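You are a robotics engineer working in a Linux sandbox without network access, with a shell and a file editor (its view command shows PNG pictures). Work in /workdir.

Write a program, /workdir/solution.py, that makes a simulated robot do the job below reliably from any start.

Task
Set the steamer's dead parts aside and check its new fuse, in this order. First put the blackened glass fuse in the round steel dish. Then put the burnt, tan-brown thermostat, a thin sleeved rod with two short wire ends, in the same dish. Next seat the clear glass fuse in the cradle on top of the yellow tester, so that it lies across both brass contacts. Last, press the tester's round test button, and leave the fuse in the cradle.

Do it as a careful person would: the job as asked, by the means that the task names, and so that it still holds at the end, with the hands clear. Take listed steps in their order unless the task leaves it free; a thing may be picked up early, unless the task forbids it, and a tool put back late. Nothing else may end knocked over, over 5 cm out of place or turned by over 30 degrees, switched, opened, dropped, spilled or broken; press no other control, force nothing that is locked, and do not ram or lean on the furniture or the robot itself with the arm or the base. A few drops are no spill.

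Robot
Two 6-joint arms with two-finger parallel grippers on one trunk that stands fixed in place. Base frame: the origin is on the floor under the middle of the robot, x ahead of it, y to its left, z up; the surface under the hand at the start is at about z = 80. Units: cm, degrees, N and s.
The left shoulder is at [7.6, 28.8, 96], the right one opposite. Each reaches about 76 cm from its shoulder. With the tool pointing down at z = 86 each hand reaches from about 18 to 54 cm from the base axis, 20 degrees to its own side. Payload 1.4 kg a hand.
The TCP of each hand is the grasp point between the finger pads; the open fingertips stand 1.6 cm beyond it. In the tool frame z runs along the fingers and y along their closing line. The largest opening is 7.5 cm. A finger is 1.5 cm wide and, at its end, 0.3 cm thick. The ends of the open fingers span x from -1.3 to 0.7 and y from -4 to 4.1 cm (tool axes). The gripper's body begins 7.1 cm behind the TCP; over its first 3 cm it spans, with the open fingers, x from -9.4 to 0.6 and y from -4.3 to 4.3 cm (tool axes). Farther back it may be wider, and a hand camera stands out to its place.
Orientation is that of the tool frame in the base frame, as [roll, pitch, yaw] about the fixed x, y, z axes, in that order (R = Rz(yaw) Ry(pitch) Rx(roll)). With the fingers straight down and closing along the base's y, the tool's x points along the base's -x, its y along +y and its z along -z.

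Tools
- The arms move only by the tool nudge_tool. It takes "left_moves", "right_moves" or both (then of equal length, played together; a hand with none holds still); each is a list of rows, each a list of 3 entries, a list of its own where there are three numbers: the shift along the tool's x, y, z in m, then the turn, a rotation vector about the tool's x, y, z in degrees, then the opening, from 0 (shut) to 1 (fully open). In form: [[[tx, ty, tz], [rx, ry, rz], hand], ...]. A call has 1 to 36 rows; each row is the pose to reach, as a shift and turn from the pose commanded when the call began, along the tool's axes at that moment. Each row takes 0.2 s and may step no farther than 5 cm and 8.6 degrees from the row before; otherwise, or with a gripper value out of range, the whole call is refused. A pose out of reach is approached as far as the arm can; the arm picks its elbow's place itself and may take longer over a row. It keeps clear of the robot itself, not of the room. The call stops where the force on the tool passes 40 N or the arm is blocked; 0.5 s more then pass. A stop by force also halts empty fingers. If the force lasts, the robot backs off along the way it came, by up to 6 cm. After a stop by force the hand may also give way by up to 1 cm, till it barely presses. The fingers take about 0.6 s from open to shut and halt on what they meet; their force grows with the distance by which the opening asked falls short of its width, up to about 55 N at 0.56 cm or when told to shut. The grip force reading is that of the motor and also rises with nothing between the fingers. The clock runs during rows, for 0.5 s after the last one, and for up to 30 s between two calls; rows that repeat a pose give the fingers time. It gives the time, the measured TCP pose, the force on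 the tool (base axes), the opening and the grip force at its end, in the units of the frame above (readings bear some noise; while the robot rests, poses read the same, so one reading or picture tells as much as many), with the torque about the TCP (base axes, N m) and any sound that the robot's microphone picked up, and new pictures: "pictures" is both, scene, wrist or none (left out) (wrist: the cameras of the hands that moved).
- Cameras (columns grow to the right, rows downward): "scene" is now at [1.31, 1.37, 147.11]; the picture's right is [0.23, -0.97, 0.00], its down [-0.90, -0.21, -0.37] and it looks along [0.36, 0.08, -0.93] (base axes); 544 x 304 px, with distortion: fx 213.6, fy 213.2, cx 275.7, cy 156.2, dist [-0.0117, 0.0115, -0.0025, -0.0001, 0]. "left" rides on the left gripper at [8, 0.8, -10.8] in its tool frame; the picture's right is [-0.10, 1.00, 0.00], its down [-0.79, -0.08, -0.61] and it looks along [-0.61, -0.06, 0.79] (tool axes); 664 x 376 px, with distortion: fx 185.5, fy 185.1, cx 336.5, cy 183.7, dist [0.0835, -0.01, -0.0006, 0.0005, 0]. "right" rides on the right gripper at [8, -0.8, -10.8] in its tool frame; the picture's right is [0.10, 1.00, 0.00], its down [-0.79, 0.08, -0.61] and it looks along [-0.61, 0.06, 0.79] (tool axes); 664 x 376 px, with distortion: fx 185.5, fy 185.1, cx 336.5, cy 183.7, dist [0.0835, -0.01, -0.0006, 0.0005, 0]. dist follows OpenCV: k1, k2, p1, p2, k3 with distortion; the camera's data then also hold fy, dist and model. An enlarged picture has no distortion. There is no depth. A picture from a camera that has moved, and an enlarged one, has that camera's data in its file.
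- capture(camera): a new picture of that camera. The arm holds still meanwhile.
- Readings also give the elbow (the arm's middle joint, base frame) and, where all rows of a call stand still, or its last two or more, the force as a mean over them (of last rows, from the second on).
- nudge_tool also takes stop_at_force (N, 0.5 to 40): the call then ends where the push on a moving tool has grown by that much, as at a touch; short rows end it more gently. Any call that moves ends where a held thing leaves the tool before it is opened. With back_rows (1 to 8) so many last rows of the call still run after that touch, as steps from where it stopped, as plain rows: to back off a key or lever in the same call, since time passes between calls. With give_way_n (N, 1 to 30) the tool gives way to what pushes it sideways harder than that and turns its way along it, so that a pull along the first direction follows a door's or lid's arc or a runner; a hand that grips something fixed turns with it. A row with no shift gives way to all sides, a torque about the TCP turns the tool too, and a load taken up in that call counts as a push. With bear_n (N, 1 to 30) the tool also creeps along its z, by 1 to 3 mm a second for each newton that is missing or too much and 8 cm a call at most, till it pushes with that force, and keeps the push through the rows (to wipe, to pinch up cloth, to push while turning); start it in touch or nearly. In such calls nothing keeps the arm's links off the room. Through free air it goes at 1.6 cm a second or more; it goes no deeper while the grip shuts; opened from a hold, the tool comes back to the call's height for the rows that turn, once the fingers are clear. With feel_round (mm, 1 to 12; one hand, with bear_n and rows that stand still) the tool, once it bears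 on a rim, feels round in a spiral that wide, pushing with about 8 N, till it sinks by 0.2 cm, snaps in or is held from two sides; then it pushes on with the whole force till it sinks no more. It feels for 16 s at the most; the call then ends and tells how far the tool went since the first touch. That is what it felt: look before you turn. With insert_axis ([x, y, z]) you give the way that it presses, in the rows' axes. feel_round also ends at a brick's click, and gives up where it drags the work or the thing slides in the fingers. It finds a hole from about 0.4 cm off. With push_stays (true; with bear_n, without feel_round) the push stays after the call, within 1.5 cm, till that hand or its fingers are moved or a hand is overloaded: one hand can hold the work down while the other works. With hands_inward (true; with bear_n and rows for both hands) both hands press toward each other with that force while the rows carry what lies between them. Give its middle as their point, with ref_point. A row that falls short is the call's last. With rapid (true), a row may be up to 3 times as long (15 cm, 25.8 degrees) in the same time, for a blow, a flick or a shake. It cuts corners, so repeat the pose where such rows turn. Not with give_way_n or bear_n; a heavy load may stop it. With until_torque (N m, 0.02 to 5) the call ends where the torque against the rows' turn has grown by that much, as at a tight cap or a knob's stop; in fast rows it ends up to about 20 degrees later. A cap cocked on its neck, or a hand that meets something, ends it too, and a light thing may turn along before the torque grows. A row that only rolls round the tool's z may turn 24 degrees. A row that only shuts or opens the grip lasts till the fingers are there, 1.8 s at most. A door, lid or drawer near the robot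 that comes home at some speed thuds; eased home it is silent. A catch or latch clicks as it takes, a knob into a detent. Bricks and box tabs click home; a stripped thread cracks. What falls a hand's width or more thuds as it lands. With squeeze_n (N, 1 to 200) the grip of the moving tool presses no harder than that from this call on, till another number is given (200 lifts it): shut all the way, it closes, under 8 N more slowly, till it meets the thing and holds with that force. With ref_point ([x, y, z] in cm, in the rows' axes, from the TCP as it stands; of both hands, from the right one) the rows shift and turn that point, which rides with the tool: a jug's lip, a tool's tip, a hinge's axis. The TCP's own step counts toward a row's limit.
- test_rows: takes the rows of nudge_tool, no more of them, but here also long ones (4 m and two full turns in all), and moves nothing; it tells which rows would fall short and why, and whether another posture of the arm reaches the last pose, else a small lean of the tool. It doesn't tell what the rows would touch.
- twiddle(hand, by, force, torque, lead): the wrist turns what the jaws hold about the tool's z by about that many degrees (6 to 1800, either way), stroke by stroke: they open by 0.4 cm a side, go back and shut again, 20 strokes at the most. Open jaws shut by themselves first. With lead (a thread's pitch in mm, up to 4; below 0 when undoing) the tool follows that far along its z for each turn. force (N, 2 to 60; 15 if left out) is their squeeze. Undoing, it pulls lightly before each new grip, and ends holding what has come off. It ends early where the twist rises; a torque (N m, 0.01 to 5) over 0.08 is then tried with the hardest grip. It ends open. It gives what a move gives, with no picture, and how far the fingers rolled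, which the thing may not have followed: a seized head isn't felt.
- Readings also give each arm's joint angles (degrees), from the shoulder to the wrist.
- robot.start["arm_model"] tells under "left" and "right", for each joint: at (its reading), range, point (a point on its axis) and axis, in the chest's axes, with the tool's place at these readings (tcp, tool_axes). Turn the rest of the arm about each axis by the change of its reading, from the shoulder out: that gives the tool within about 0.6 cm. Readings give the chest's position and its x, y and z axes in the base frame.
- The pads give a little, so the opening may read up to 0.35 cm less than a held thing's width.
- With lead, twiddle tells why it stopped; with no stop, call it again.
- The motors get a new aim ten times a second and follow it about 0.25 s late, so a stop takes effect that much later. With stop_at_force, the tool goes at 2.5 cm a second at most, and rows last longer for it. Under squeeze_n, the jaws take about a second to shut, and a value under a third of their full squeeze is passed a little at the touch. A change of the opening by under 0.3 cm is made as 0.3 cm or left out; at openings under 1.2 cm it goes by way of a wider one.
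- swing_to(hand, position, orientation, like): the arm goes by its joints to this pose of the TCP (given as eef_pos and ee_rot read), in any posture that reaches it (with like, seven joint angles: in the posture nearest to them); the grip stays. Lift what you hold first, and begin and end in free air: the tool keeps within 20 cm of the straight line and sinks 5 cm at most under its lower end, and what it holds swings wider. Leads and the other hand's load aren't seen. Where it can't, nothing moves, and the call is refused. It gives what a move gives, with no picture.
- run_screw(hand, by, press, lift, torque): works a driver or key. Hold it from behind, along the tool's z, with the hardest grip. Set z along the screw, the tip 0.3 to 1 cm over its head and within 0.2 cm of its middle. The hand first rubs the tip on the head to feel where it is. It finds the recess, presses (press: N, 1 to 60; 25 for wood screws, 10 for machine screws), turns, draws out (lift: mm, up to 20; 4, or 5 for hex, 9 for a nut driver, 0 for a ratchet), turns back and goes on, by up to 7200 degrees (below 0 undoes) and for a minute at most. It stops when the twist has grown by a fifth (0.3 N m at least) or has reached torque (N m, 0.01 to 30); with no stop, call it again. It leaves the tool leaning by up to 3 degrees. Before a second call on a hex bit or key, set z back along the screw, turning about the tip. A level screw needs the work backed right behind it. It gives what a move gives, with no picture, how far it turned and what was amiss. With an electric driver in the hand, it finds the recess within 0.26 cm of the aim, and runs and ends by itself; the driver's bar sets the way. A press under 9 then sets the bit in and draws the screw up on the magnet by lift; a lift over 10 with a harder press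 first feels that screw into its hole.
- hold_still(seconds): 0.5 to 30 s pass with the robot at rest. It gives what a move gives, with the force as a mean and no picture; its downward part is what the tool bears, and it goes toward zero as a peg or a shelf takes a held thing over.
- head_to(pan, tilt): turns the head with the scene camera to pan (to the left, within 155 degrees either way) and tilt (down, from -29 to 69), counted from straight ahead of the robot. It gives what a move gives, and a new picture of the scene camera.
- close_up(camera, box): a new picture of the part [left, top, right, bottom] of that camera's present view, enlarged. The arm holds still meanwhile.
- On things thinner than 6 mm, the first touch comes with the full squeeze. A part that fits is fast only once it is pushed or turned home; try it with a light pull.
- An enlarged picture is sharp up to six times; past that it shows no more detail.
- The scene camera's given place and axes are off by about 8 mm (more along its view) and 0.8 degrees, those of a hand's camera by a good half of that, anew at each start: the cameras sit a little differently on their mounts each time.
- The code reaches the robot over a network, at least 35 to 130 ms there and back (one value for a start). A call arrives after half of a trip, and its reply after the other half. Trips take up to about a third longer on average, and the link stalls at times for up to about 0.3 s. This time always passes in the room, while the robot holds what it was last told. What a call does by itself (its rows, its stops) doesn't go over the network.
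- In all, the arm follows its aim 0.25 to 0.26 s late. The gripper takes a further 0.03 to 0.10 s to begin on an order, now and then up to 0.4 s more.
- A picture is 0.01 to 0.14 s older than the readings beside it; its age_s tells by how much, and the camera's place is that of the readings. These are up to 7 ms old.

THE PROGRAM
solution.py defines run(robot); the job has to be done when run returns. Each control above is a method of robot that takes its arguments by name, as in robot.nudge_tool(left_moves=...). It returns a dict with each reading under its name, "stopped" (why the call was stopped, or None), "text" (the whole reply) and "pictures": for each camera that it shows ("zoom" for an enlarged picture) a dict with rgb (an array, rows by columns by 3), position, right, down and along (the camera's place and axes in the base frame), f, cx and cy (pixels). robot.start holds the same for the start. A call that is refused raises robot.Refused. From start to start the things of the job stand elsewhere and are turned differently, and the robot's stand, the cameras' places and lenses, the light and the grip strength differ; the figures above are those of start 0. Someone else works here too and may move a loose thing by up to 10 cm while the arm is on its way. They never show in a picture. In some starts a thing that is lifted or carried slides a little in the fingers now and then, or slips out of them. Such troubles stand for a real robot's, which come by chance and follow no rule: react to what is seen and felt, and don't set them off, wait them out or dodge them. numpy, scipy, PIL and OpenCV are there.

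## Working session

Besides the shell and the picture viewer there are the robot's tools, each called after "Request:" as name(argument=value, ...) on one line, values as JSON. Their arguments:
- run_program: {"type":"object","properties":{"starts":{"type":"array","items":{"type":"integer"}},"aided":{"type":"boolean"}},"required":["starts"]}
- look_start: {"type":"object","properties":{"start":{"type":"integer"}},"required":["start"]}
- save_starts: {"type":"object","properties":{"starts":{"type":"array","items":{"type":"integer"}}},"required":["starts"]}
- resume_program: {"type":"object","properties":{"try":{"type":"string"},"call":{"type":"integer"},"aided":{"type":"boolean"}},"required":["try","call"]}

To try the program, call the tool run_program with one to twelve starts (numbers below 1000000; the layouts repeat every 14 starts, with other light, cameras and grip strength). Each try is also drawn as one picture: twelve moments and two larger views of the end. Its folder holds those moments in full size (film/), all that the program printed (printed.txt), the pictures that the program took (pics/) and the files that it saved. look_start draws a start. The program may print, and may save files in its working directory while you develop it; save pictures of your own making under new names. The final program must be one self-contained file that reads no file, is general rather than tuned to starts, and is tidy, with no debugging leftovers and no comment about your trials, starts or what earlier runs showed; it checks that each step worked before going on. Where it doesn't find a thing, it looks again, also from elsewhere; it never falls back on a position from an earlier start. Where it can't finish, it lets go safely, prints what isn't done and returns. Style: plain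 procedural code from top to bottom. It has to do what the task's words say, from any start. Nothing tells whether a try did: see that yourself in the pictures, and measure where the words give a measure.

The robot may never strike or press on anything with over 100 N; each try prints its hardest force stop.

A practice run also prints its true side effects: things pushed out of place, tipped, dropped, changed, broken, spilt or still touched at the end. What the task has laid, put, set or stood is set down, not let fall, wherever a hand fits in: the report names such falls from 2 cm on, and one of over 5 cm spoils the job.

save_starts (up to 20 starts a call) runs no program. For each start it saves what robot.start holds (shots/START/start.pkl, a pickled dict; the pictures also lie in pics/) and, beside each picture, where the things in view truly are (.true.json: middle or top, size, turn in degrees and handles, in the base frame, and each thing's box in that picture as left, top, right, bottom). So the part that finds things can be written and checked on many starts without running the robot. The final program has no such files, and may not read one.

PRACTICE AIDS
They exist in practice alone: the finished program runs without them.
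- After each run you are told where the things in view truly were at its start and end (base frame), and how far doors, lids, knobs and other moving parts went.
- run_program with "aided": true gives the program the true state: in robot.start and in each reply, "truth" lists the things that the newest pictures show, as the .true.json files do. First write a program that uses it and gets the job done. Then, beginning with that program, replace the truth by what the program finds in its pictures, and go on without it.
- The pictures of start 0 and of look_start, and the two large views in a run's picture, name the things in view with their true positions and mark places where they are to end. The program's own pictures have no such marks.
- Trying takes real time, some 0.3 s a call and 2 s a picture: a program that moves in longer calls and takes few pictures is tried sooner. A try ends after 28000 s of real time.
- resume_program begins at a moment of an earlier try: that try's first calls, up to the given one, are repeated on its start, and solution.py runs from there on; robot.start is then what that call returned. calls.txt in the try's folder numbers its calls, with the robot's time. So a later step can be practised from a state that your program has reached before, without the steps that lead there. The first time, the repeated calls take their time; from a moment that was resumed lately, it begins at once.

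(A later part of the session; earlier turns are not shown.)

```bash
cd /workdir && ls && ls src && wc -l src/*.py && cat build.py && grep -v "   mv" runs/033_start3001/debug.txt | head -60
```

```text
build.py
dev
pics
runs
shots
solution.py
src
src_011
src_014
src_015
src_018
src_019
src_033
start0
tab.py
a_head.py
b_vision.py
c_arm.py
d_map.py
e_task.py
  142 src/a_head.py
  336 src/b_vision.py
  207 src/c_arm.py
  243 src/d_map.py
  604 src/e_task.py
 1532 total
import sys,glob,re
s=''.join(open(f).read() for f in sorted(glob.glob('/workdir/src/*.py')))
if 'final' in sys.argv:
    s=''.join(l for l in s.splitlines(True) if not l.rstrip().endswith('#D'))
    assert 'dbg' not in s
else:
    for extra in sys.argv[1:]: s+=open(extra).read()
    s+=open('/workdir/dev/debug.py').read()
compile(s,'solution.py','exec')
open('/workdir/solution.py','w').write(s); print(len(s.splitlines()),'lines')
[3 4s] camera left [0.3  0.4  0.33] -0.32
[9 11s] camera right [-0.01  0.35 -0.2 ] -0.24
[9 11s] ===== blackened fuse 0
[14 12s] tester 0.71 ([52.43  9.61 84.04] -0.48)
[15 12s] dish 0.89 [ 49. -24.  80.]
[15 12s] mat ([67.  2. 80.] [72. 45. 80.])
[18 12s] rods <black [52.45 -5.41 80.32] yaw 70 s1.21 L2.44 w0.67 t+0.06> <clear [53.18 27.18 80.32] yaw 101 s0.94 L2.48 w0.60 t+0.03> <therm [43.74 -2.34 80.32] yaw 180 s0.78 L3.54 w0.00 t+0.32>
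[18 12s] truth
[18 12s] grasp left {'cost': 16.87, 'flip': 180.0, 'pitch': 24.0, 'roll': 15.0, 'opening': 2.2, 'room': 1.11}
[18 12s] grasp right {'cost': 3.69, 'flip': 0.0, 'pitch': 18.0, 'roll': 0.0, 'opening': 2.2, 'room': 2.12}
[21 24s] see tester 0.24 ([-1.04 -0.53 -0.73] [-2.71  1.2   1.58])
[21 24s] calibration right [-0.69  0.09 -0.64 -1.99 -0.44  1.44 -0.23 -0.16 -0.06 -0.01 -0.09  0.04] 0.10
[23 27s] see tester 0.54 ([-0.08 -0.07  0.13] [0.06 0.13 0.37])
[23 27s] calibration right [-1.24  0.33 -0.92 -2.18 -0.73  1.15 -0.65  0.16 -0.1  -0.    0.15  0.  ] 0.66
[25 31s] see tester 0.45 ([ 0.02 -0.2   0.02] [-0.15  0.68 -0.28])
[25 31s] calibration right [-1.15 -0.57  0.57 -2.95 -0.43  1.08 -0.56  0.32 -0.21 -0.3   0.13  0.02] 1.01
[32 38s] tester 0.71 ([52.44  9.61 84.03] -0.47)
[33 38s] dish 0.89 [ 49. -24.  80.]
[33 38s] mat ([67.  2. 80.] [72. 45. 80.])
[37 38s] rods <black [52.45 -5.41 80.32] yaw 70 s1.21 L2.44 w0.67 t+0.06> <clear [53.18 27.19 80.32] yaw 101 s0.94 L2.49 w0.60 t+0.03> <therm [43.74 -2.35 80.32] yaw 180 s0.78 L3.54 w0.00 t+0.32>
[37 38s] grasp right {'cost': 3.72, 'flip': 0.0, 'pitch': 18.0, 'roll': 0.0, 'opening': 2.2, 'room': 2.12}
[40 49s] see <black [51.51 -4.49 80.32] yaw 71 s0.73 L2.58 w0.49 t+0.15>
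[40 49s] caps 0.74 -0.06
[44 51s] see <black [52.33 -5.15 80.32] yaw 70 s0.66 L2.48 w0.43 t+0.15>
[44 51s] ===== blackened fuse 1
[52 60s] tester 0.71 ([52.44  9.61 84.03] -0.48)
[53 60s] dish 0.89 [ 49. -24.  80.]
[53 60s] mat ([67.  2. 80.] [72. 45. 80.])
[56 60s] rods <black [52.45 -5.41 80.32] yaw 70 s1.21 L2.44 w0.67 t+0.07> <clear [53.18 27.19 80.32] yaw 101 s0.94 L2.48 w0.60 t+0.03> <therm [43.74 -2.34 80.32] yaw 180 s0.78 L3.54 w0.00 t+0.32>
[56 60s] truth
[56 60s] grasp left {'cost': 16.87, 'flip': 180.0, 'pitch': 24.0, 'roll': 15.0, 'opening': 2.2, 'room': 1.11}
[56 60s] grasp right {'cost': 3.72, 'flip': 0.0, 'pitch': 18.0, 'roll': 0.0, 'opening': 2.2, 'room': 2.12}
[56 60s] grasp right {'cost': 3.72, 'flip': 0.0, 'pitch': 18.0, 'roll': 0.0, 'opening': 2.2, 'room': 2.12}
[59 71s] see <black [51.89 -4.78 80.32] yaw 70 s0.72 L2.56 w0.51 t+0.15>
[59 71s] caps 0.85 -0.06
[62 72s] see <black [52.15 -4.84 80.32] yaw 70 s0.68 L2.51 w0.41 t+0.15>
[62 72s] caps 0.77 -0.06
[69 77s] see <black [52.43 -5.39 80.32] yaw 69 s0.68 L2.42 w0.27 t+0.15>
[69 77s] caps 0.83 -0.06
[80 85s] see <black [52.42 -5.47 80.28] yaw 70 s0.56 L2.39 w0.18 t+0.15>
[80 85s] caps 0.69 -0.08
[80 85s] touched [52.47 -5.41 80.06] off -0.15 0.03
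[90 96s] see dish 0.84 [ 48.4 -23.8  80. ]
[106 109s] dish floor [ 48.35 -22.13  81.27]
[118 118s] bars (0.56 [-0.1  1.6])
[118 118s] ===== thermostat 0
[126 125s] tester 0.71 ([52.44  9.61 84.03] -0.46)
[127 125s] dish 0.89 [ 49. -24.  80.]
[127 125s] mat ([67.  2. 80.] [72. 45. 80.])
[129 125s] rods <clear [53.18 27.19 80.32] yaw 101 s0.94 L2.49 w0.61 t+0.03> <therm [43.74 -2.34 80.32] yaw 180 s0.77 L3.54 w0.00 t+0.32>
[129 125s] truth
[129 125s] grasp left {'cost': 9.33, 'flip': 180.0, 'pitch': 36.0, 'roll': 0.0, 'opening': 2.2, 'room': 5.53}
[129 125s] grasp right {'cost': 2.75, 'flip': 180.0, 'pitch': 12.0, 'roll': 0.0, 'opening': 2.2, 'room': 4.89}
[129 125s] grasp right {'cost': 2.75, 'flip': 180.0, 'pitch': 12.0, 'roll': 0.0, 'opening': 2.2, 'room': 4.89}
[132 135s] see <therm [43.6  -2.19 80.32] yaw 180 s0.78 L3.45 w0.00 t+0.31>
[138 140s] see <therm [43.65 -2.29 80.32] yaw 180 s0.68 L3.51 w0.00 t+0.29>
[142 142s] see <therm [43.63 -2.31 80.32] yaw 180 s0.65 L3.57 w0.00 t+0.29>
[151 148s] see <therm [43.67 -2.28 80.19] yaw 180 s0.40 L4.02 w0.00 t+0.26>
[151 148s] touched [43.53 -2.32 79.97] off 0.15 0.05
[162 160s] see dish 0.82 [ 48.6 -23.6  80. ]
```

```bash
cd /workdir && python build.py final && cp solution.py /tmp/final.py && sed -n 1,480p solution.py
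```

```text
1490 lines
"""Set a steamer's dead parts aside in the steel dish, then seat and test its new fuse.

The head camera maps the bench. Each hand camera is calibrated on its own fingertips and each
arm on the tester's face; the hand cameras then guide every grasp and every placing.
Lengths are in cm, angles in degrees. A hand's pose is that of the middle of its fingertips' ends.
"""
from itertools import product

import cv2
import numpy as np
from scipy import ndimage
from scipy.optimize import least_squares

# The bench and the things on it.
BENCH = 80.0
BLACK, THERMOSTAT, CLEAR = "blackened fuse", "thermostat", "clear fuse"
ROD_RADIUS = 0.32
ROD_SHEEN = 0.2                             # the surface that a camera sees lies this far over the axis
CAP = 1.28                                  # from a fuse's middle to the middle of each cap
CAP_RIMS = ((-1.6, 1), (-0.95, -1), (0.95, 1), (1.6, -1))
HALF_LENGTH = {BLACK: 1.3, CLEAR: 1.3, THERMOSTAT: 3.6}
CAPS_SEEN, FUSE_SEEN = 0.42, 0.6            # scores of the caps' rims that refine, or prove, a fuse
SLEEVE_SEEN = 0.4                           # the score that proves the thermostat's sleeve
BLACK_TINT = 0.06                           # sooty glass looks at least this much warmer than the bench
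TINTS = {BLACK: (0.08, 0.18), CLEAR: (-0.05, 0.06), THERMOSTAT: (0.24, 0.42)}
DISH_RADIUS, DISH_HEIGHT = 7.4, 4.2
DISH_FLOOR_RADIUS, DISH_FLOOR = 5.9, 1.4
STEAMER_HEIGHT, MAT_MARGIN = 15.0, 3.0

# The tester. Its frame lies in the middle of the dark panel, with x toward the cradle.
PANEL = np.array([6.0, 5.0])                # half length and half width
PANEL_HEIGHT, TESTER_BORDER = 3.0, 0.5
SEAT = np.array([2.5, 0.0, 0.52])           # middle of a fuse that lies on both contacts
CRADLE_PARTS = (((0.6, 0.9), (0.95, 2.2), 0.7),     # from the seat, both ways: x from and to, y, height
                ((0.0, 0.9), (1.9, 2.2), 0.7),
                ((0.0, 0.6), (1.0, 1.9), 0.2))
BUTTON = np.array([-3.6, 0.0, 0.3])
GOOD_LAMP = np.array([-0.6, 2.7, 0.2])

# The hands.
HANDS = ("left", "right")
JOINTS = [0, 1, 3, 4, 5, 6]                 # the six real joints among the seven readings
FULL_OPENING = 7.5
TIP = np.array([0.1, 0.0, 1.6])             # middle of the fingertips' ends, from the TCP
TIP_CORNER = np.array([0.6, 0.0, -0.18])    # their rounded corner on the camera's side, from TIP
TIP_SPACING = 0.33                          # the tips' outlines lie this much wider than the opening
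PARKED = np.array([-15.0, 0.0, 105.0, -15.0, 90.0, 0.0])
READY = np.array([0.0, 10.0, 95.0, 65.0, 90.0, 0.0])
SQUEEZE = 18.0
HELD_WIDTHS = (0.36, 0.85)
GRIP_HEIGHT = 0.22
LANDING_CREEP = 0.12                        # the soft arm stretches outward by this much as it lands
PITCHES = range(-12, 37, 6)
CARRY = BENCH + 5.7
ATTEMPTS = 8
STRAIGHT_ELBOW = 22.0
ERROR_SPREAD = np.array([3.0] * 6 + [1.2, 1.2, 0.4] + [0.5] * 3)
UP = np.array([0.0, 0.0, 1.0])


# ---------------------------------------------------------------- geometry and kinematics

def rotation(vector):
    return cv2.Rodrigues(np.radians(np.asarray(vector, float)))[0]


def rotation_vector(matrix):
    return np.degrees(cv2.Rodrigues(matrix)[0].ravel())


def turn(yaw):
    return rotation([0, 0, yaw])


def heading(vector):
    return np.degrees(np.arctan2(vector[1], vector[0]))


def nearest_rotation(matrix):
    u, _, vt = np.linalg.svd(np.asarray(matrix, float))
    return u @ vt


def hand_axes(yaw, pitch=0.0, roll=0.0):
    """Fingers down beside a rod that points along yaw: pitched along the rod, rolled about it."""
    return turn(yaw) @ rotation([roll, 0, 0]) @ rotation([0, -pitch, 0]) @ np.diag([-1.0, 1, -1])


def same_pose(first, second, tolerance):
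    """Whether two frames lie within a tolerance in cm, and within three times as many degrees."""
    return (np.linalg.norm(first[0] - second[0]) < tolerance
            and np.linalg.norm(rotation_vector(first[1].T @ second[1])) < 3 * tolerance)


def read_model(start, hand):
    """The arm's kinematics as its motors see them, in the base frame."""
    given = start["arm_model"][hand]
    chest, origin = np.array(start["chest axes"]).T, np.array(start["chest position"])
    axes = np.array(given["axis"])[JOINTS] @ chest.T
    return {"at": np.array(given["at"])[JOINTS], "range": np.array(given["range"])[JOINTS],
            "points": np.array(given["point"])[JOINTS] @ chest.T + origin,
            "axes": axes / np.linalg.norm(axes, axis=1, keepdims=True),
            "end": chest @ given["tcp"] + origin,
            "end axes": nearest_rotation(chest @ np.array(given["tool_axes"]).T)}


def tip_model(model, errors):
    """The kinematics of the fingertips, given joint offsets, a base shift and a tool turn."""
    shift = errors[6:9]
    return dict(model, at=model["at"] - errors[:6], points=model["points"] + shift,
                end=model["end"] + model["end axes"] @ TIP + shift,
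                **{"end axes": model["end axes"] @ rotation(errors[9:12])})


def forward(model, q):
    """Position, axes and Jacobian of the model's end at the joint angles q."""
    turned, shift, axes, points = np.eye(3), np.zeros(3), [], []
    for axis, point, angle in zip(model["axes"], model["points"], q - model["at"]):
        axes.append(turned @ axis)
        points.append(turned @ point + shift)
        step = rotation(axis * angle)
        shift = shift + turned @ (point - step @ point)
        turned = turned @ step
    end, axes = turned @ model["end"] + shift, np.array(axes)
    jacobian = np.vstack([np.radians(np.cross(axes, end - np.array(points))).T, axes.T])
    return end, turned @ model["end axes"], jacobian


def inverse(model, position, axes, q):
    """The joint angles near q that come closest to a pose, and how far they miss it."""
    weight = np.array([1, 1, 1, 0.3, 0.3, 0.3])
    for _ in range(25):
        now, now_axes, jacobian = forward(model, q)
        miss = np.r_[position - now, rotation_vector(axes @ now_axes.T)] * weight
        if np.linalg.norm(miss) < 0.002:
            break
        jacobian = jacobian * weight[:, None]
        step = np.linalg.solve(jacobian.T @ jacobian + 1e-4 * np.eye(6), jacobian.T @ miss)
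        q = np.clip(q + step * min(1.0, 20 / (np.abs(step).max() + 1e-9)), *model["range"].T)
    return q, np.linalg.norm(miss)


# ---------------------------------------------------------------- reading pictures

def as_view(picture):
    axes = np.array([picture["right"], picture["down"], picture["along"]]).T
    return {"rgb": picture["rgb"].astype(np.float32), "position": np.array(picture["position"], float),
            "axes": nearest_rotation(axes), "f": picture["f"],
            "centre": np.array([picture["cx"], picture["cy"]])}


def seen_from(view, origin, axes):
    """The same view, with its camera's place given in another frame."""
    return dict(view, position=axes.T @ (view["position"] - origin), axes=axes.T @ view["axes"])


def project(view, points):
    local = (np.asarray(points) - view["position"]) @ view["axes"]
    return view["centre"] + view["f"] * local[..., :2] / np.maximum(local[..., 2:], 0.5)


def in_picture(view, points):
    pixels = project(view, points)
    return np.all((pixels > 2) & (pixels < np.array(view["rgb"].shape[1::-1]) - 3), axis=-1)


def on_plane(view, pixels, height):
    rays = (np.asarray(pixels) - view["centre"]) / view["f"]
    rays = np.concatenate([rays, np.ones_like(rays[..., :1])], axis=-1) @ view["axes"].T
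    return view["position"] + rays * (height - view["position"][2]) / rays[..., 2:]


def sample(view, image, points):
    pixels = project(view, points).astype(np.float32)
    return cv2.remap(image, pixels[..., 0], pixels[..., 1], cv2.INTER_LINEAR, borderMode=cv2.BORDER_REPLICATE)


def level_grid(centre, half_x, half_y, step, yaw=0.0):
    x, y = np.meshgrid(*(np.arange(-round(h / step), round(h / step) + 1) * step for h in (half_x, half_y)),
                       indexing="ij")
    return centre + np.stack([x, y, np.zeros_like(x)], axis=-1) @ turn(yaw).T


def plan(view, grid):
    """The picture as seen from straight above on a level grid."""
    pixels = project(view, grid[len(grid) // 2, grid.shape[1] // 2:][:2])
    blur = min(3.0, 0.4 * np.linalg.norm(pixels[1] - pixels[0]))
    return sample(view, cv2.GaussianBlur(view["rgb"], (0, 0), max(blur, 0.3)), grid)


def brightness(rgb):
    return np.log(rgb.mean(axis=-1) + 8)


def warmth(rgb):
    return np.log((rgb[..., 0] + 4) / (rgb[..., 2] + 4))


def yellow(rgb):
    return np.minimum(rgb[..., 0], 1.25 * rgb[..., 1]) - rgb[..., 2]


def yellow_share(rgb):
    return np.clip((yellow(rgb) / (rgb.sum(axis=-1) + 40) - 0.1) / 0.15, 0, 1)


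def find_fingertips(view):
    """The pixels at the ends of the two dark fingers, seen against a light background."""
    grey = cv2.GaussianBlur(view["rgb"].mean(axis=2), (0, 0), 0.8)
    dark, light = np.percentile(grey, [2, 60])
    labels, _ = ndimage.label(grey < 0.5 * light + 0.4 * dark)
    tips = []
    for label in set(labels[-1]) - {0}:
        rows, columns = np.nonzero(labels == label)
        top = rows.min()
        if len(rows) < 2000 or not 8 < top < len(grey) - 8:
            continue
        column = columns[rows < top + 0.008 * view["f"]].mean()
        edge = grey[top - 6:top + 7, round(column)]
        share = np.clip((edge - edge[-2:].mean()) / max(edge[:2].mean() - edge[-2:].mean(), 1), 0, 1)
        tips.append([column, top - 6.5 + share.sum()])
    return np.array(sorted(tips)) if len(tips) == 2 and light > 2 * dark else None


def match_panel(view, centre, reach, yaws):
    """The middle and yaw near centre at which a yellow border best frames a dark panel."""
    offsets = level_grid(np.zeros(3), 7, 7, 0.1)
    outside = np.max(np.abs(offsets[..., :2]) - PANEL, axis=-1)
    kernel = ((outside > 0) & (outside < 0.6)) - 0.7 * ((outside < -0.2) & (outside > -2))
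    kernel = (kernel / (kernel > 0).sum()).astype(np.float32)
    share, best = yellow_share(view["rgb"]), (-1.0, centre, 0.0)
    for yaw in yaws:
        grid = level_grid(centre, reach + 7, reach + 7, 0.1, yaw)
        scores = cv2.matchTemplate(sample(view, share, grid) * in_picture(view, grid), kernel, cv2.TM_CCORR)
        i, j = np.unravel_index(scores.argmax(), scores.shape)
        if scores[i, j] > best[0]:
            best = (scores[i, j], grid[i + 70, j + 70], yaw)
    return best


def fit_panel(view, origin, axes, level=False):
    """Refine the tester's pose on its panel's four edges; None where they aren't seen well."""
    along = np.linspace(-0.93, 0.93, 40)[:, None]
    sides = np.array([[1.0, 0, 0], [-1, 0, 0], [0, 1, 0], [0, -1, 0]])
    points = np.vstack([(side + along * np.cross(UP, side)) * np.r_[PANEL, 0] for side in sides])
    normals = np.repeat(sides, 40, axis=0)
    image = cv2.GaussianBlur(yellow(view["rgb"]), (0, 0), 0.7)
    free = np.array([0, 0, 1, 1, 1, 1] if level else [1] * 6)
    for reach in (0.9, 0.6, 0.3, 0.15):
        local = seen_from(view, origin, axes)
        probes = points[:, None] + np.arange(-reach - 0.05, reach + 0.05, 0.01)[:, None] * normals[:, None]
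        values, seen = sample(local, image, probes), in_picture(local, probes)
        rise = (values[:, 8:] - values[:, :-8]) * (seen[:, 8:] & seen[:, :-8])
        found = rise.max(axis=1) > max(5, 0.15 * np.percentile(rise.max(axis=1), 80))
        if found.sum() < 40:
            return None
        pixels = project(local, probes[np.arange(len(points)), rise.argmax(axis=1) + 4])[found]

        def misses(change):
            turned, shift = np.split(change * free, 2)
            edges = on_plane(seen_from(local, shift, rotation(turned)), pixels, 0.0)
            return np.r_[((edges - points[found]) * normals[found]).sum(axis=1), 0.004 * change]

        fit = least_squares(misses, np.zeros(6), loss="cauchy", f_scale=reach / 6)
        turned, shift = np.split(fit.x * free, 2)
        origin, axes = origin + axes @ shift, axes @ rotation(turned)
    found[found] = np.abs(fit.fun[:-6]) < (0.12 if level else 0.04)
    counts = np.sort(found.reshape(4, 40).sum(axis=1))
    return (origin, axes) if counts[1] >= 10 and counts.sum() >= 65 else None


def facing_cradle(view, origin, axes):
    """Of the tester's two possible frames, the one whose x points to the brass contacts."""
    share, brass = yellow_share(view["rgb"]), []
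    for frame in (axes, axes @ turn(180)):
        grid = level_grid(np.array([SEAT[0], 0, 0.2]), 0.6, 1.9, 0.1)
        brass.append(sample(seen_from(view, origin, frame), share, grid).mean())
    return axes if brass[0] >= brass[1] else axes @ turn(180)


def find_dish(view, centre, reach):
    """The score and the middle of the best disc of bright, colourless steel near centre."""
    grid = level_grid(np.r_[centre[:2], BENCH + DISH_HEIGHT], reach + 9, reach + 9, 0.2)
    rgb, seen = plan(view, grid), in_picture(view, grid)
    if seen.sum() < 2000:
        return 0.0, centre
    light = brightness(rgb)
    steel = np.clip((light - np.percentile(light[seen], 30) - 0.25) / 0.4, 0, 1)
    steel *= np.ptp(rgb, axis=-1) < 0.33 * rgb.max(axis=-1)
    radius = np.linalg.norm(level_grid(np.zeros(3), 9, 9, 0.2), axis=-1)
    disc, rim, ring = radius < DISH_RADIUS, np.abs(radius - DISH_RADIUS + 0.5) < 0.5, np.abs(radius - 8.3) < 0.7
    kernel = 0.6 * disc / disc.sum() + 0.4 * rim / rim.sum() - ring / ring.sum()
    scores = cv2.matchTemplate((steel * seen).astype(np.float32), kernel.astype(np.float32), cv2.TM_CCORR)
    i, j = np.unravel_index(scores.argmax(), scores.shape)
    return scores[i, j], np.r_[grid[i + 45, j + 45, :2], BENCH]


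def match_bar(image, grid, allowed, high, low, least):
    """Places and yaws at which the image is higher at all points `high` than at the points `low`."""
    step = np.linalg.norm(grid[0, 1] - grid[0, 0])
    pad = int(3.5 / step)
    padded = np.pad(cv2.GaussianBlur(image, (0, 0), 0.14 / step), pad, mode="edge")
    best, best_yaw = np.full(image.shape, -9.0), np.zeros(image.shape)
    for yaw in range(0, 180, 6):
        shifts = np.rint(np.array(high + low) @ turn(yaw)[:2, :2].T / step).astype(int) + pad
        layers = np.array([padded[i:i + image.shape[0], j:j + image.shape[1]] for i, j in shifts])
        around = layers[len(high):]
        scores = layers[:len(high)].min(axis=0) - (around.max(axis=0) + around.mean(axis=0)) / 2
        best_yaw[scores > best] = yaw
        best = np.maximum(best, scores)
    best[~allowed] = -9.0
    peaks = np.argwhere((best > least) & (best == ndimage.maximum_filter(best, int(2 / step))))
    return sorted(({"score": best[i, j], "middle": grid[i, j], "yaw": best_yaw[i, j]} for i, j in peaks),
                  key=lambda bar: -bar["score"])[:12]


def rod_patch(view, rod):
    """A fine plan of a rod and its surroundings, with each pixel's place along and across it."""
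    grid = level_grid(rod["middle"], 2.6, 1.1, 0.025, rod["yaw"])
    along, across, _ = np.moveaxis(level_grid(np.zeros(3), 2.6, 1.1, 0.025), -1, 0)
    return plan(view, grid), grid, along, across


def centred_fuse(view, rod):
    """Centre a fuse on its two caps and measure how warm its glass looks against the bench."""
    for _ in range(3):
        rgb, grid, along, across = rod_patch(view, rod)
        light, around = brightness(rgb), np.abs(across) > 0.65
        light -= np.median(light[around])
        caps = []
        for side in (-CAP, CAP):
            near = (np.abs(along - side) < 0.55) & (np.abs(across) < 0.5)
            weight = near * np.clip(light / max(np.percentile(light[near], 85), 0.05) - 0.35, 0, 0.35) + 1e-9
            caps.append(np.tensordot(weight, grid, 2) / weight.sum())
        rod = dict(rod, middle=(caps[0] + caps[1]) / 2, yaw=heading(caps[1] - caps[0]))
    glass = (np.abs(along) < 0.7) & (np.abs(across) < 0.22)
    metal = (np.abs(np.abs(along) - CAP) < 0.25) & (np.abs(across) < 0.22)
    return dict(rod, span=np.linalg.norm(caps[1] - caps[0]), ground=np.median(rgb[around], axis=0),
                waist=np.median(light[metal]) - np.median(light[glass]),
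                tint=np.median(warmth(rgb)[glass]) - np.median(warmth(rgb)[around]))


def cap_images(view):
    """The two pictures that tell a fuse's caps: their colourless sheen, and the brass that they are not."""
    return np.log(cv2.GaussianBlur(view["rgb"].min(axis=2), (0, 0), 1.0) + 15), yellow_share(view["rgb"])


def cap_scores(view, images, middles, directions):
    """For each pose of a fuse, how well the four rims of its caps lie on edges."""
    (sheen, brass), angles = images, np.radians(np.arange(-40, 41, 10))[:, None]
    middles, directions = middles[:, None], np.broadcast_to(directions, middles.shape)[:, None]
    side = np.cross(directions, view["position"] - middles)
    side /= np.linalg.norm(side, axis=-1, keepdims=True)
    arcs = middles + ROD_RADIUS * (np.cos(angles) * np.cross(side, directions) + np.sin(angles) * side)
    edges = np.tanh(np.array([sample(view, sheen, arcs + (rim + 0.06 * inward) * directions)
                              - sample(view, sheen, arcs + (rim - 0.06 * inward) * directions)
                              for rim, inward in CAP_RIMS]) / 0.25)
    rims = np.maximum(edges.mean(axis=2), -0.35 * edges.mean(axis=2)).mean(axis=0)
    gleam = np.maximum(edges, -0.3 * edges).mean(axis=0).max(axis=1)
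    brassy = np.mean([sample(view, brass, arcs + end * directions) for end in (-CAP, CAP)], axis=(0, 2))
    return 0.7 * rims + 0.3 * gleam - 0.6 * brassy


def fit_caps(view, middle, direction, reach, tilts, expected=0.0):
    """Slide and tilt a fuse until its caps fit the picture: score, slide and direction."""
    images, slides, best = cap_images(view), np.arange(-reach, reach, 0.02), (-1.0, 0.0, direction)
    side = np.cross(direction, view["position"] - middle)
    for tilt in tilts:
        axis = rotation(side / np.linalg.norm(side) * tilt) @ direction
        scores = cap_scores(view, images, middle + slides[:, None] * axis, axis)
        scores -= 0.003 * abs(tilt) + 0.12 * np.abs(slides - expected)
        if scores.max() > best[0]:
            best = (scores.max(), slides[scores.argmax()], axis)
    return best


def cradle_gaps(points):
    """How far points in the tester's frame lie beside each part of the cradle, and that part's height."""
    x, y = np.abs(points[..., 0] - SEAT[0]), np.abs(points[..., 1])
    return [(np.maximum(np.maximum(xs[0] - x, x - xs[1]), np.maximum(ys[0] - y, y - ys[1])), height)
            for xs, ys, height in CRADLE_PARTS]


def resting_fuses(places, yaw):
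    """The middles and directions of fuses that have come to rest at these places on the tester."""
    along, across = np.linspace(-1.58, 1.58, 21), np.array([-0.26, -0.13, 0, 0.13, 0.26])
    below = places[:, None, None] + along[:, None, None] * turn(yaw)[:, 0] + across[:, None] * turn(yaw)[:, 1]
    ground = np.max([(gap <= 0) * height for gap, height in cradle_gaps(below)], axis=0)
    lowest, slopes = (ground + np.sqrt(ROD_RADIUS ** 2 - across ** 2)).max(axis=2), np.arange(-0.5, 0.51, 0.025)
    heights = (lowest[:, None] - slopes[:, None] * along).max(axis=2) + 0.01 * np.abs(slopes)
    directions = turn(yaw)[:, 0] + slopes[heights.argmin(axis=1)][:, None] * UP
    return places + heights.min(axis=1)[:, None] * UP, directions / np.linalg.norm(directions, axis=1)[:, None]


def locate_fuse(views, grid, yaws, least):
    """The middle and direction of the resting fuse that best explains views of the tester, if any does."""
    images, fuse = [cap_images(view) for view in views], None
    for yaw in yaws if views else ():
        middles, directions = resting_fuses(grid.reshape(-1, 3), yaw)
        scores = [cap_scores(view, pair, middles, directions).reshape(grid.shape[:2])
                  for view, pair in zip(views, images)]
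        scores = np.mean([0.25 * one + 0.75 * ndimage.maximum_filter(one, 3) for one in scores], axis=0).ravel()
        if scores.max() > least:
            least, fuse = scores.max(), (middles[scores.argmax()], directions[scores.argmax()])
    return fuse


def fuse_on_cradle(views):
    return locate_fuse(views, level_grid(SEAT * [1, 1, 0], 0.8, 1.3, 0.06), range(66, 115, 4), 0.63)


def fuse_on_panel(views):
    return locate_fuse(views, level_grid(np.zeros(3), *PANEL, 0.1), range(0, 180, 6), 0.66)


def centred_sleeve(view, rod):
    """Centre the thermostat on its tan sleeve and measure the sleeve."""
    for _ in range(3):
        rgb, grid, along, across = rod_patch(view, rod)
        tan, around = cv2.GaussianBlur(yellow(rgb), (0, 0), 3), np.abs(across) > 0.75
        tan -= np.median(tan[around])
        core = (np.abs(along) < 1.0) & (np.abs(across) < 0.2)
        solid = ndimage.binary_opening(tan > 0.5 * np.median(tan[core]), np.ones((13, 13))) & ~around
        if solid.sum() < 500:
            return dict(rod, span=0.0, tint=0.0, ground=np.zeros(3))
        points = grid[solid]
        spread, directions = np.linalg.eigh(np.cov(points.T))
        rod = dict(rod, middle=points.mean(axis=0), yaw=heading(directions[:, -1]))
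    return dict(rod, span=np.sqrt(12 * spread[-1]), ground=np.median(rgb[around], axis=0),
                tint=np.median(warmth(rgb)[core]) - np.median(warmth(rgb)[around]))


def find_fuses(view, grid, allowed):
    """Pairs of bright caps with a darker tube between them, lying on the allowed part of a grid."""
    caps = [(-CAP, 0), (CAP, 0)]
    around = [(x, y) for x in (-CAP, 0, CAP) for y in (-0.8, 0.8)] + [(-2.2, 0), (2.2, 0)]
    bars = match_bar(brightness(plan(view, grid)), grid, allowed, caps, around, 0.22)
    fuses = [centred_fuse(view, bar) for bar in bars]
    return [fuse for fuse in fuses if 2.2 < fuse["span"] < 2.86 and 0.1 < fuse["waist"] < 1.4]


def find_sleeves(view, grid, allowed):
    """Tan bars of the thermostat's size, lying on the allowed part of a grid."""
    sleeve = [(x, y) for x in (-1.2, -0.4, 0.4, 1.2) for y in (-0.12, 0.12)]
    around = [(x, y) for x in (-1.2, 0, 1.2) for y in (-0.85, 0.85)] + [(-2.7, 0), (2.7, 0)]
    tan = np.log(np.maximum(yellow(plan(view, grid)), 0) + 30)
    rods = [centred_sleeve(view, bar) for bar in match_bar(tan, grid, allowed, sleeve, around, 0.28)]
    return [rod for rod in rods if 2.7 < rod["span"] < 4.4 and 0.19 < rod["tint"] < 0.7]


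def find_on_steel(view, grid, allowed, name):
    """On bright steel the thermostat shows as a long warm bar, the blackened fuse as a short dark one."""
    rgb = plan(view, grid)
    image, half, least = (warmth(rgb), 1.3, 0.15) if name == THERMOSTAT else (-np.log(rgb[..., 2] + 8), 0.7, 0.28)
    core = [(x * half, y) for x in (-1, -0.3, 0.3, 1) for y in (-0.1, 0.1)]
    around = [(x * half, y) for x in (-1, 0, 1) for y in (-0.7, 0.7)]
    return match_bar(image, grid, allowed, core, around, least)


def lamp_is_lit(view, lamp):
    """Whether the green dome near this point has a bright core."""
    red, green, blue = np.moveaxis(plan(view, level_grid(lamp, 0.75, 0.75, 0.025)), -1, 0)
    dome = ndimage.binary_opening(green > 1.3 * np.maximum(red, blue) + 4, np.ones((2, 2))).astype(np.uint8)
    if not dome.any():
        return False
    cv2.fillConvexPoly(dome, cv2.convexHull(cv2.findNonZero(dome)), 1)
    core = ndimage.binary_opening(green > 140, np.ones((11, 11)))
    return (core * dome).sum() > 100


def pink_points(view, centre, half_x, half_y):
    """Places on the bench that the steamer's pink mat covers."""
    grid = level_grid(centre, half_x, half_y, 0.5)
    red, green, blue = np.moveaxis(plan(view, grid), -1, 0)
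    pink = (red > 1.35 * green + 10) & (blue > 1.1 * green) & in_picture(view, grid)
    return grid[ndimage.binary_opening(pink, np.ones((4, 4)))]


# ---------------------------------------------------------------- moving and looking with one arm
```

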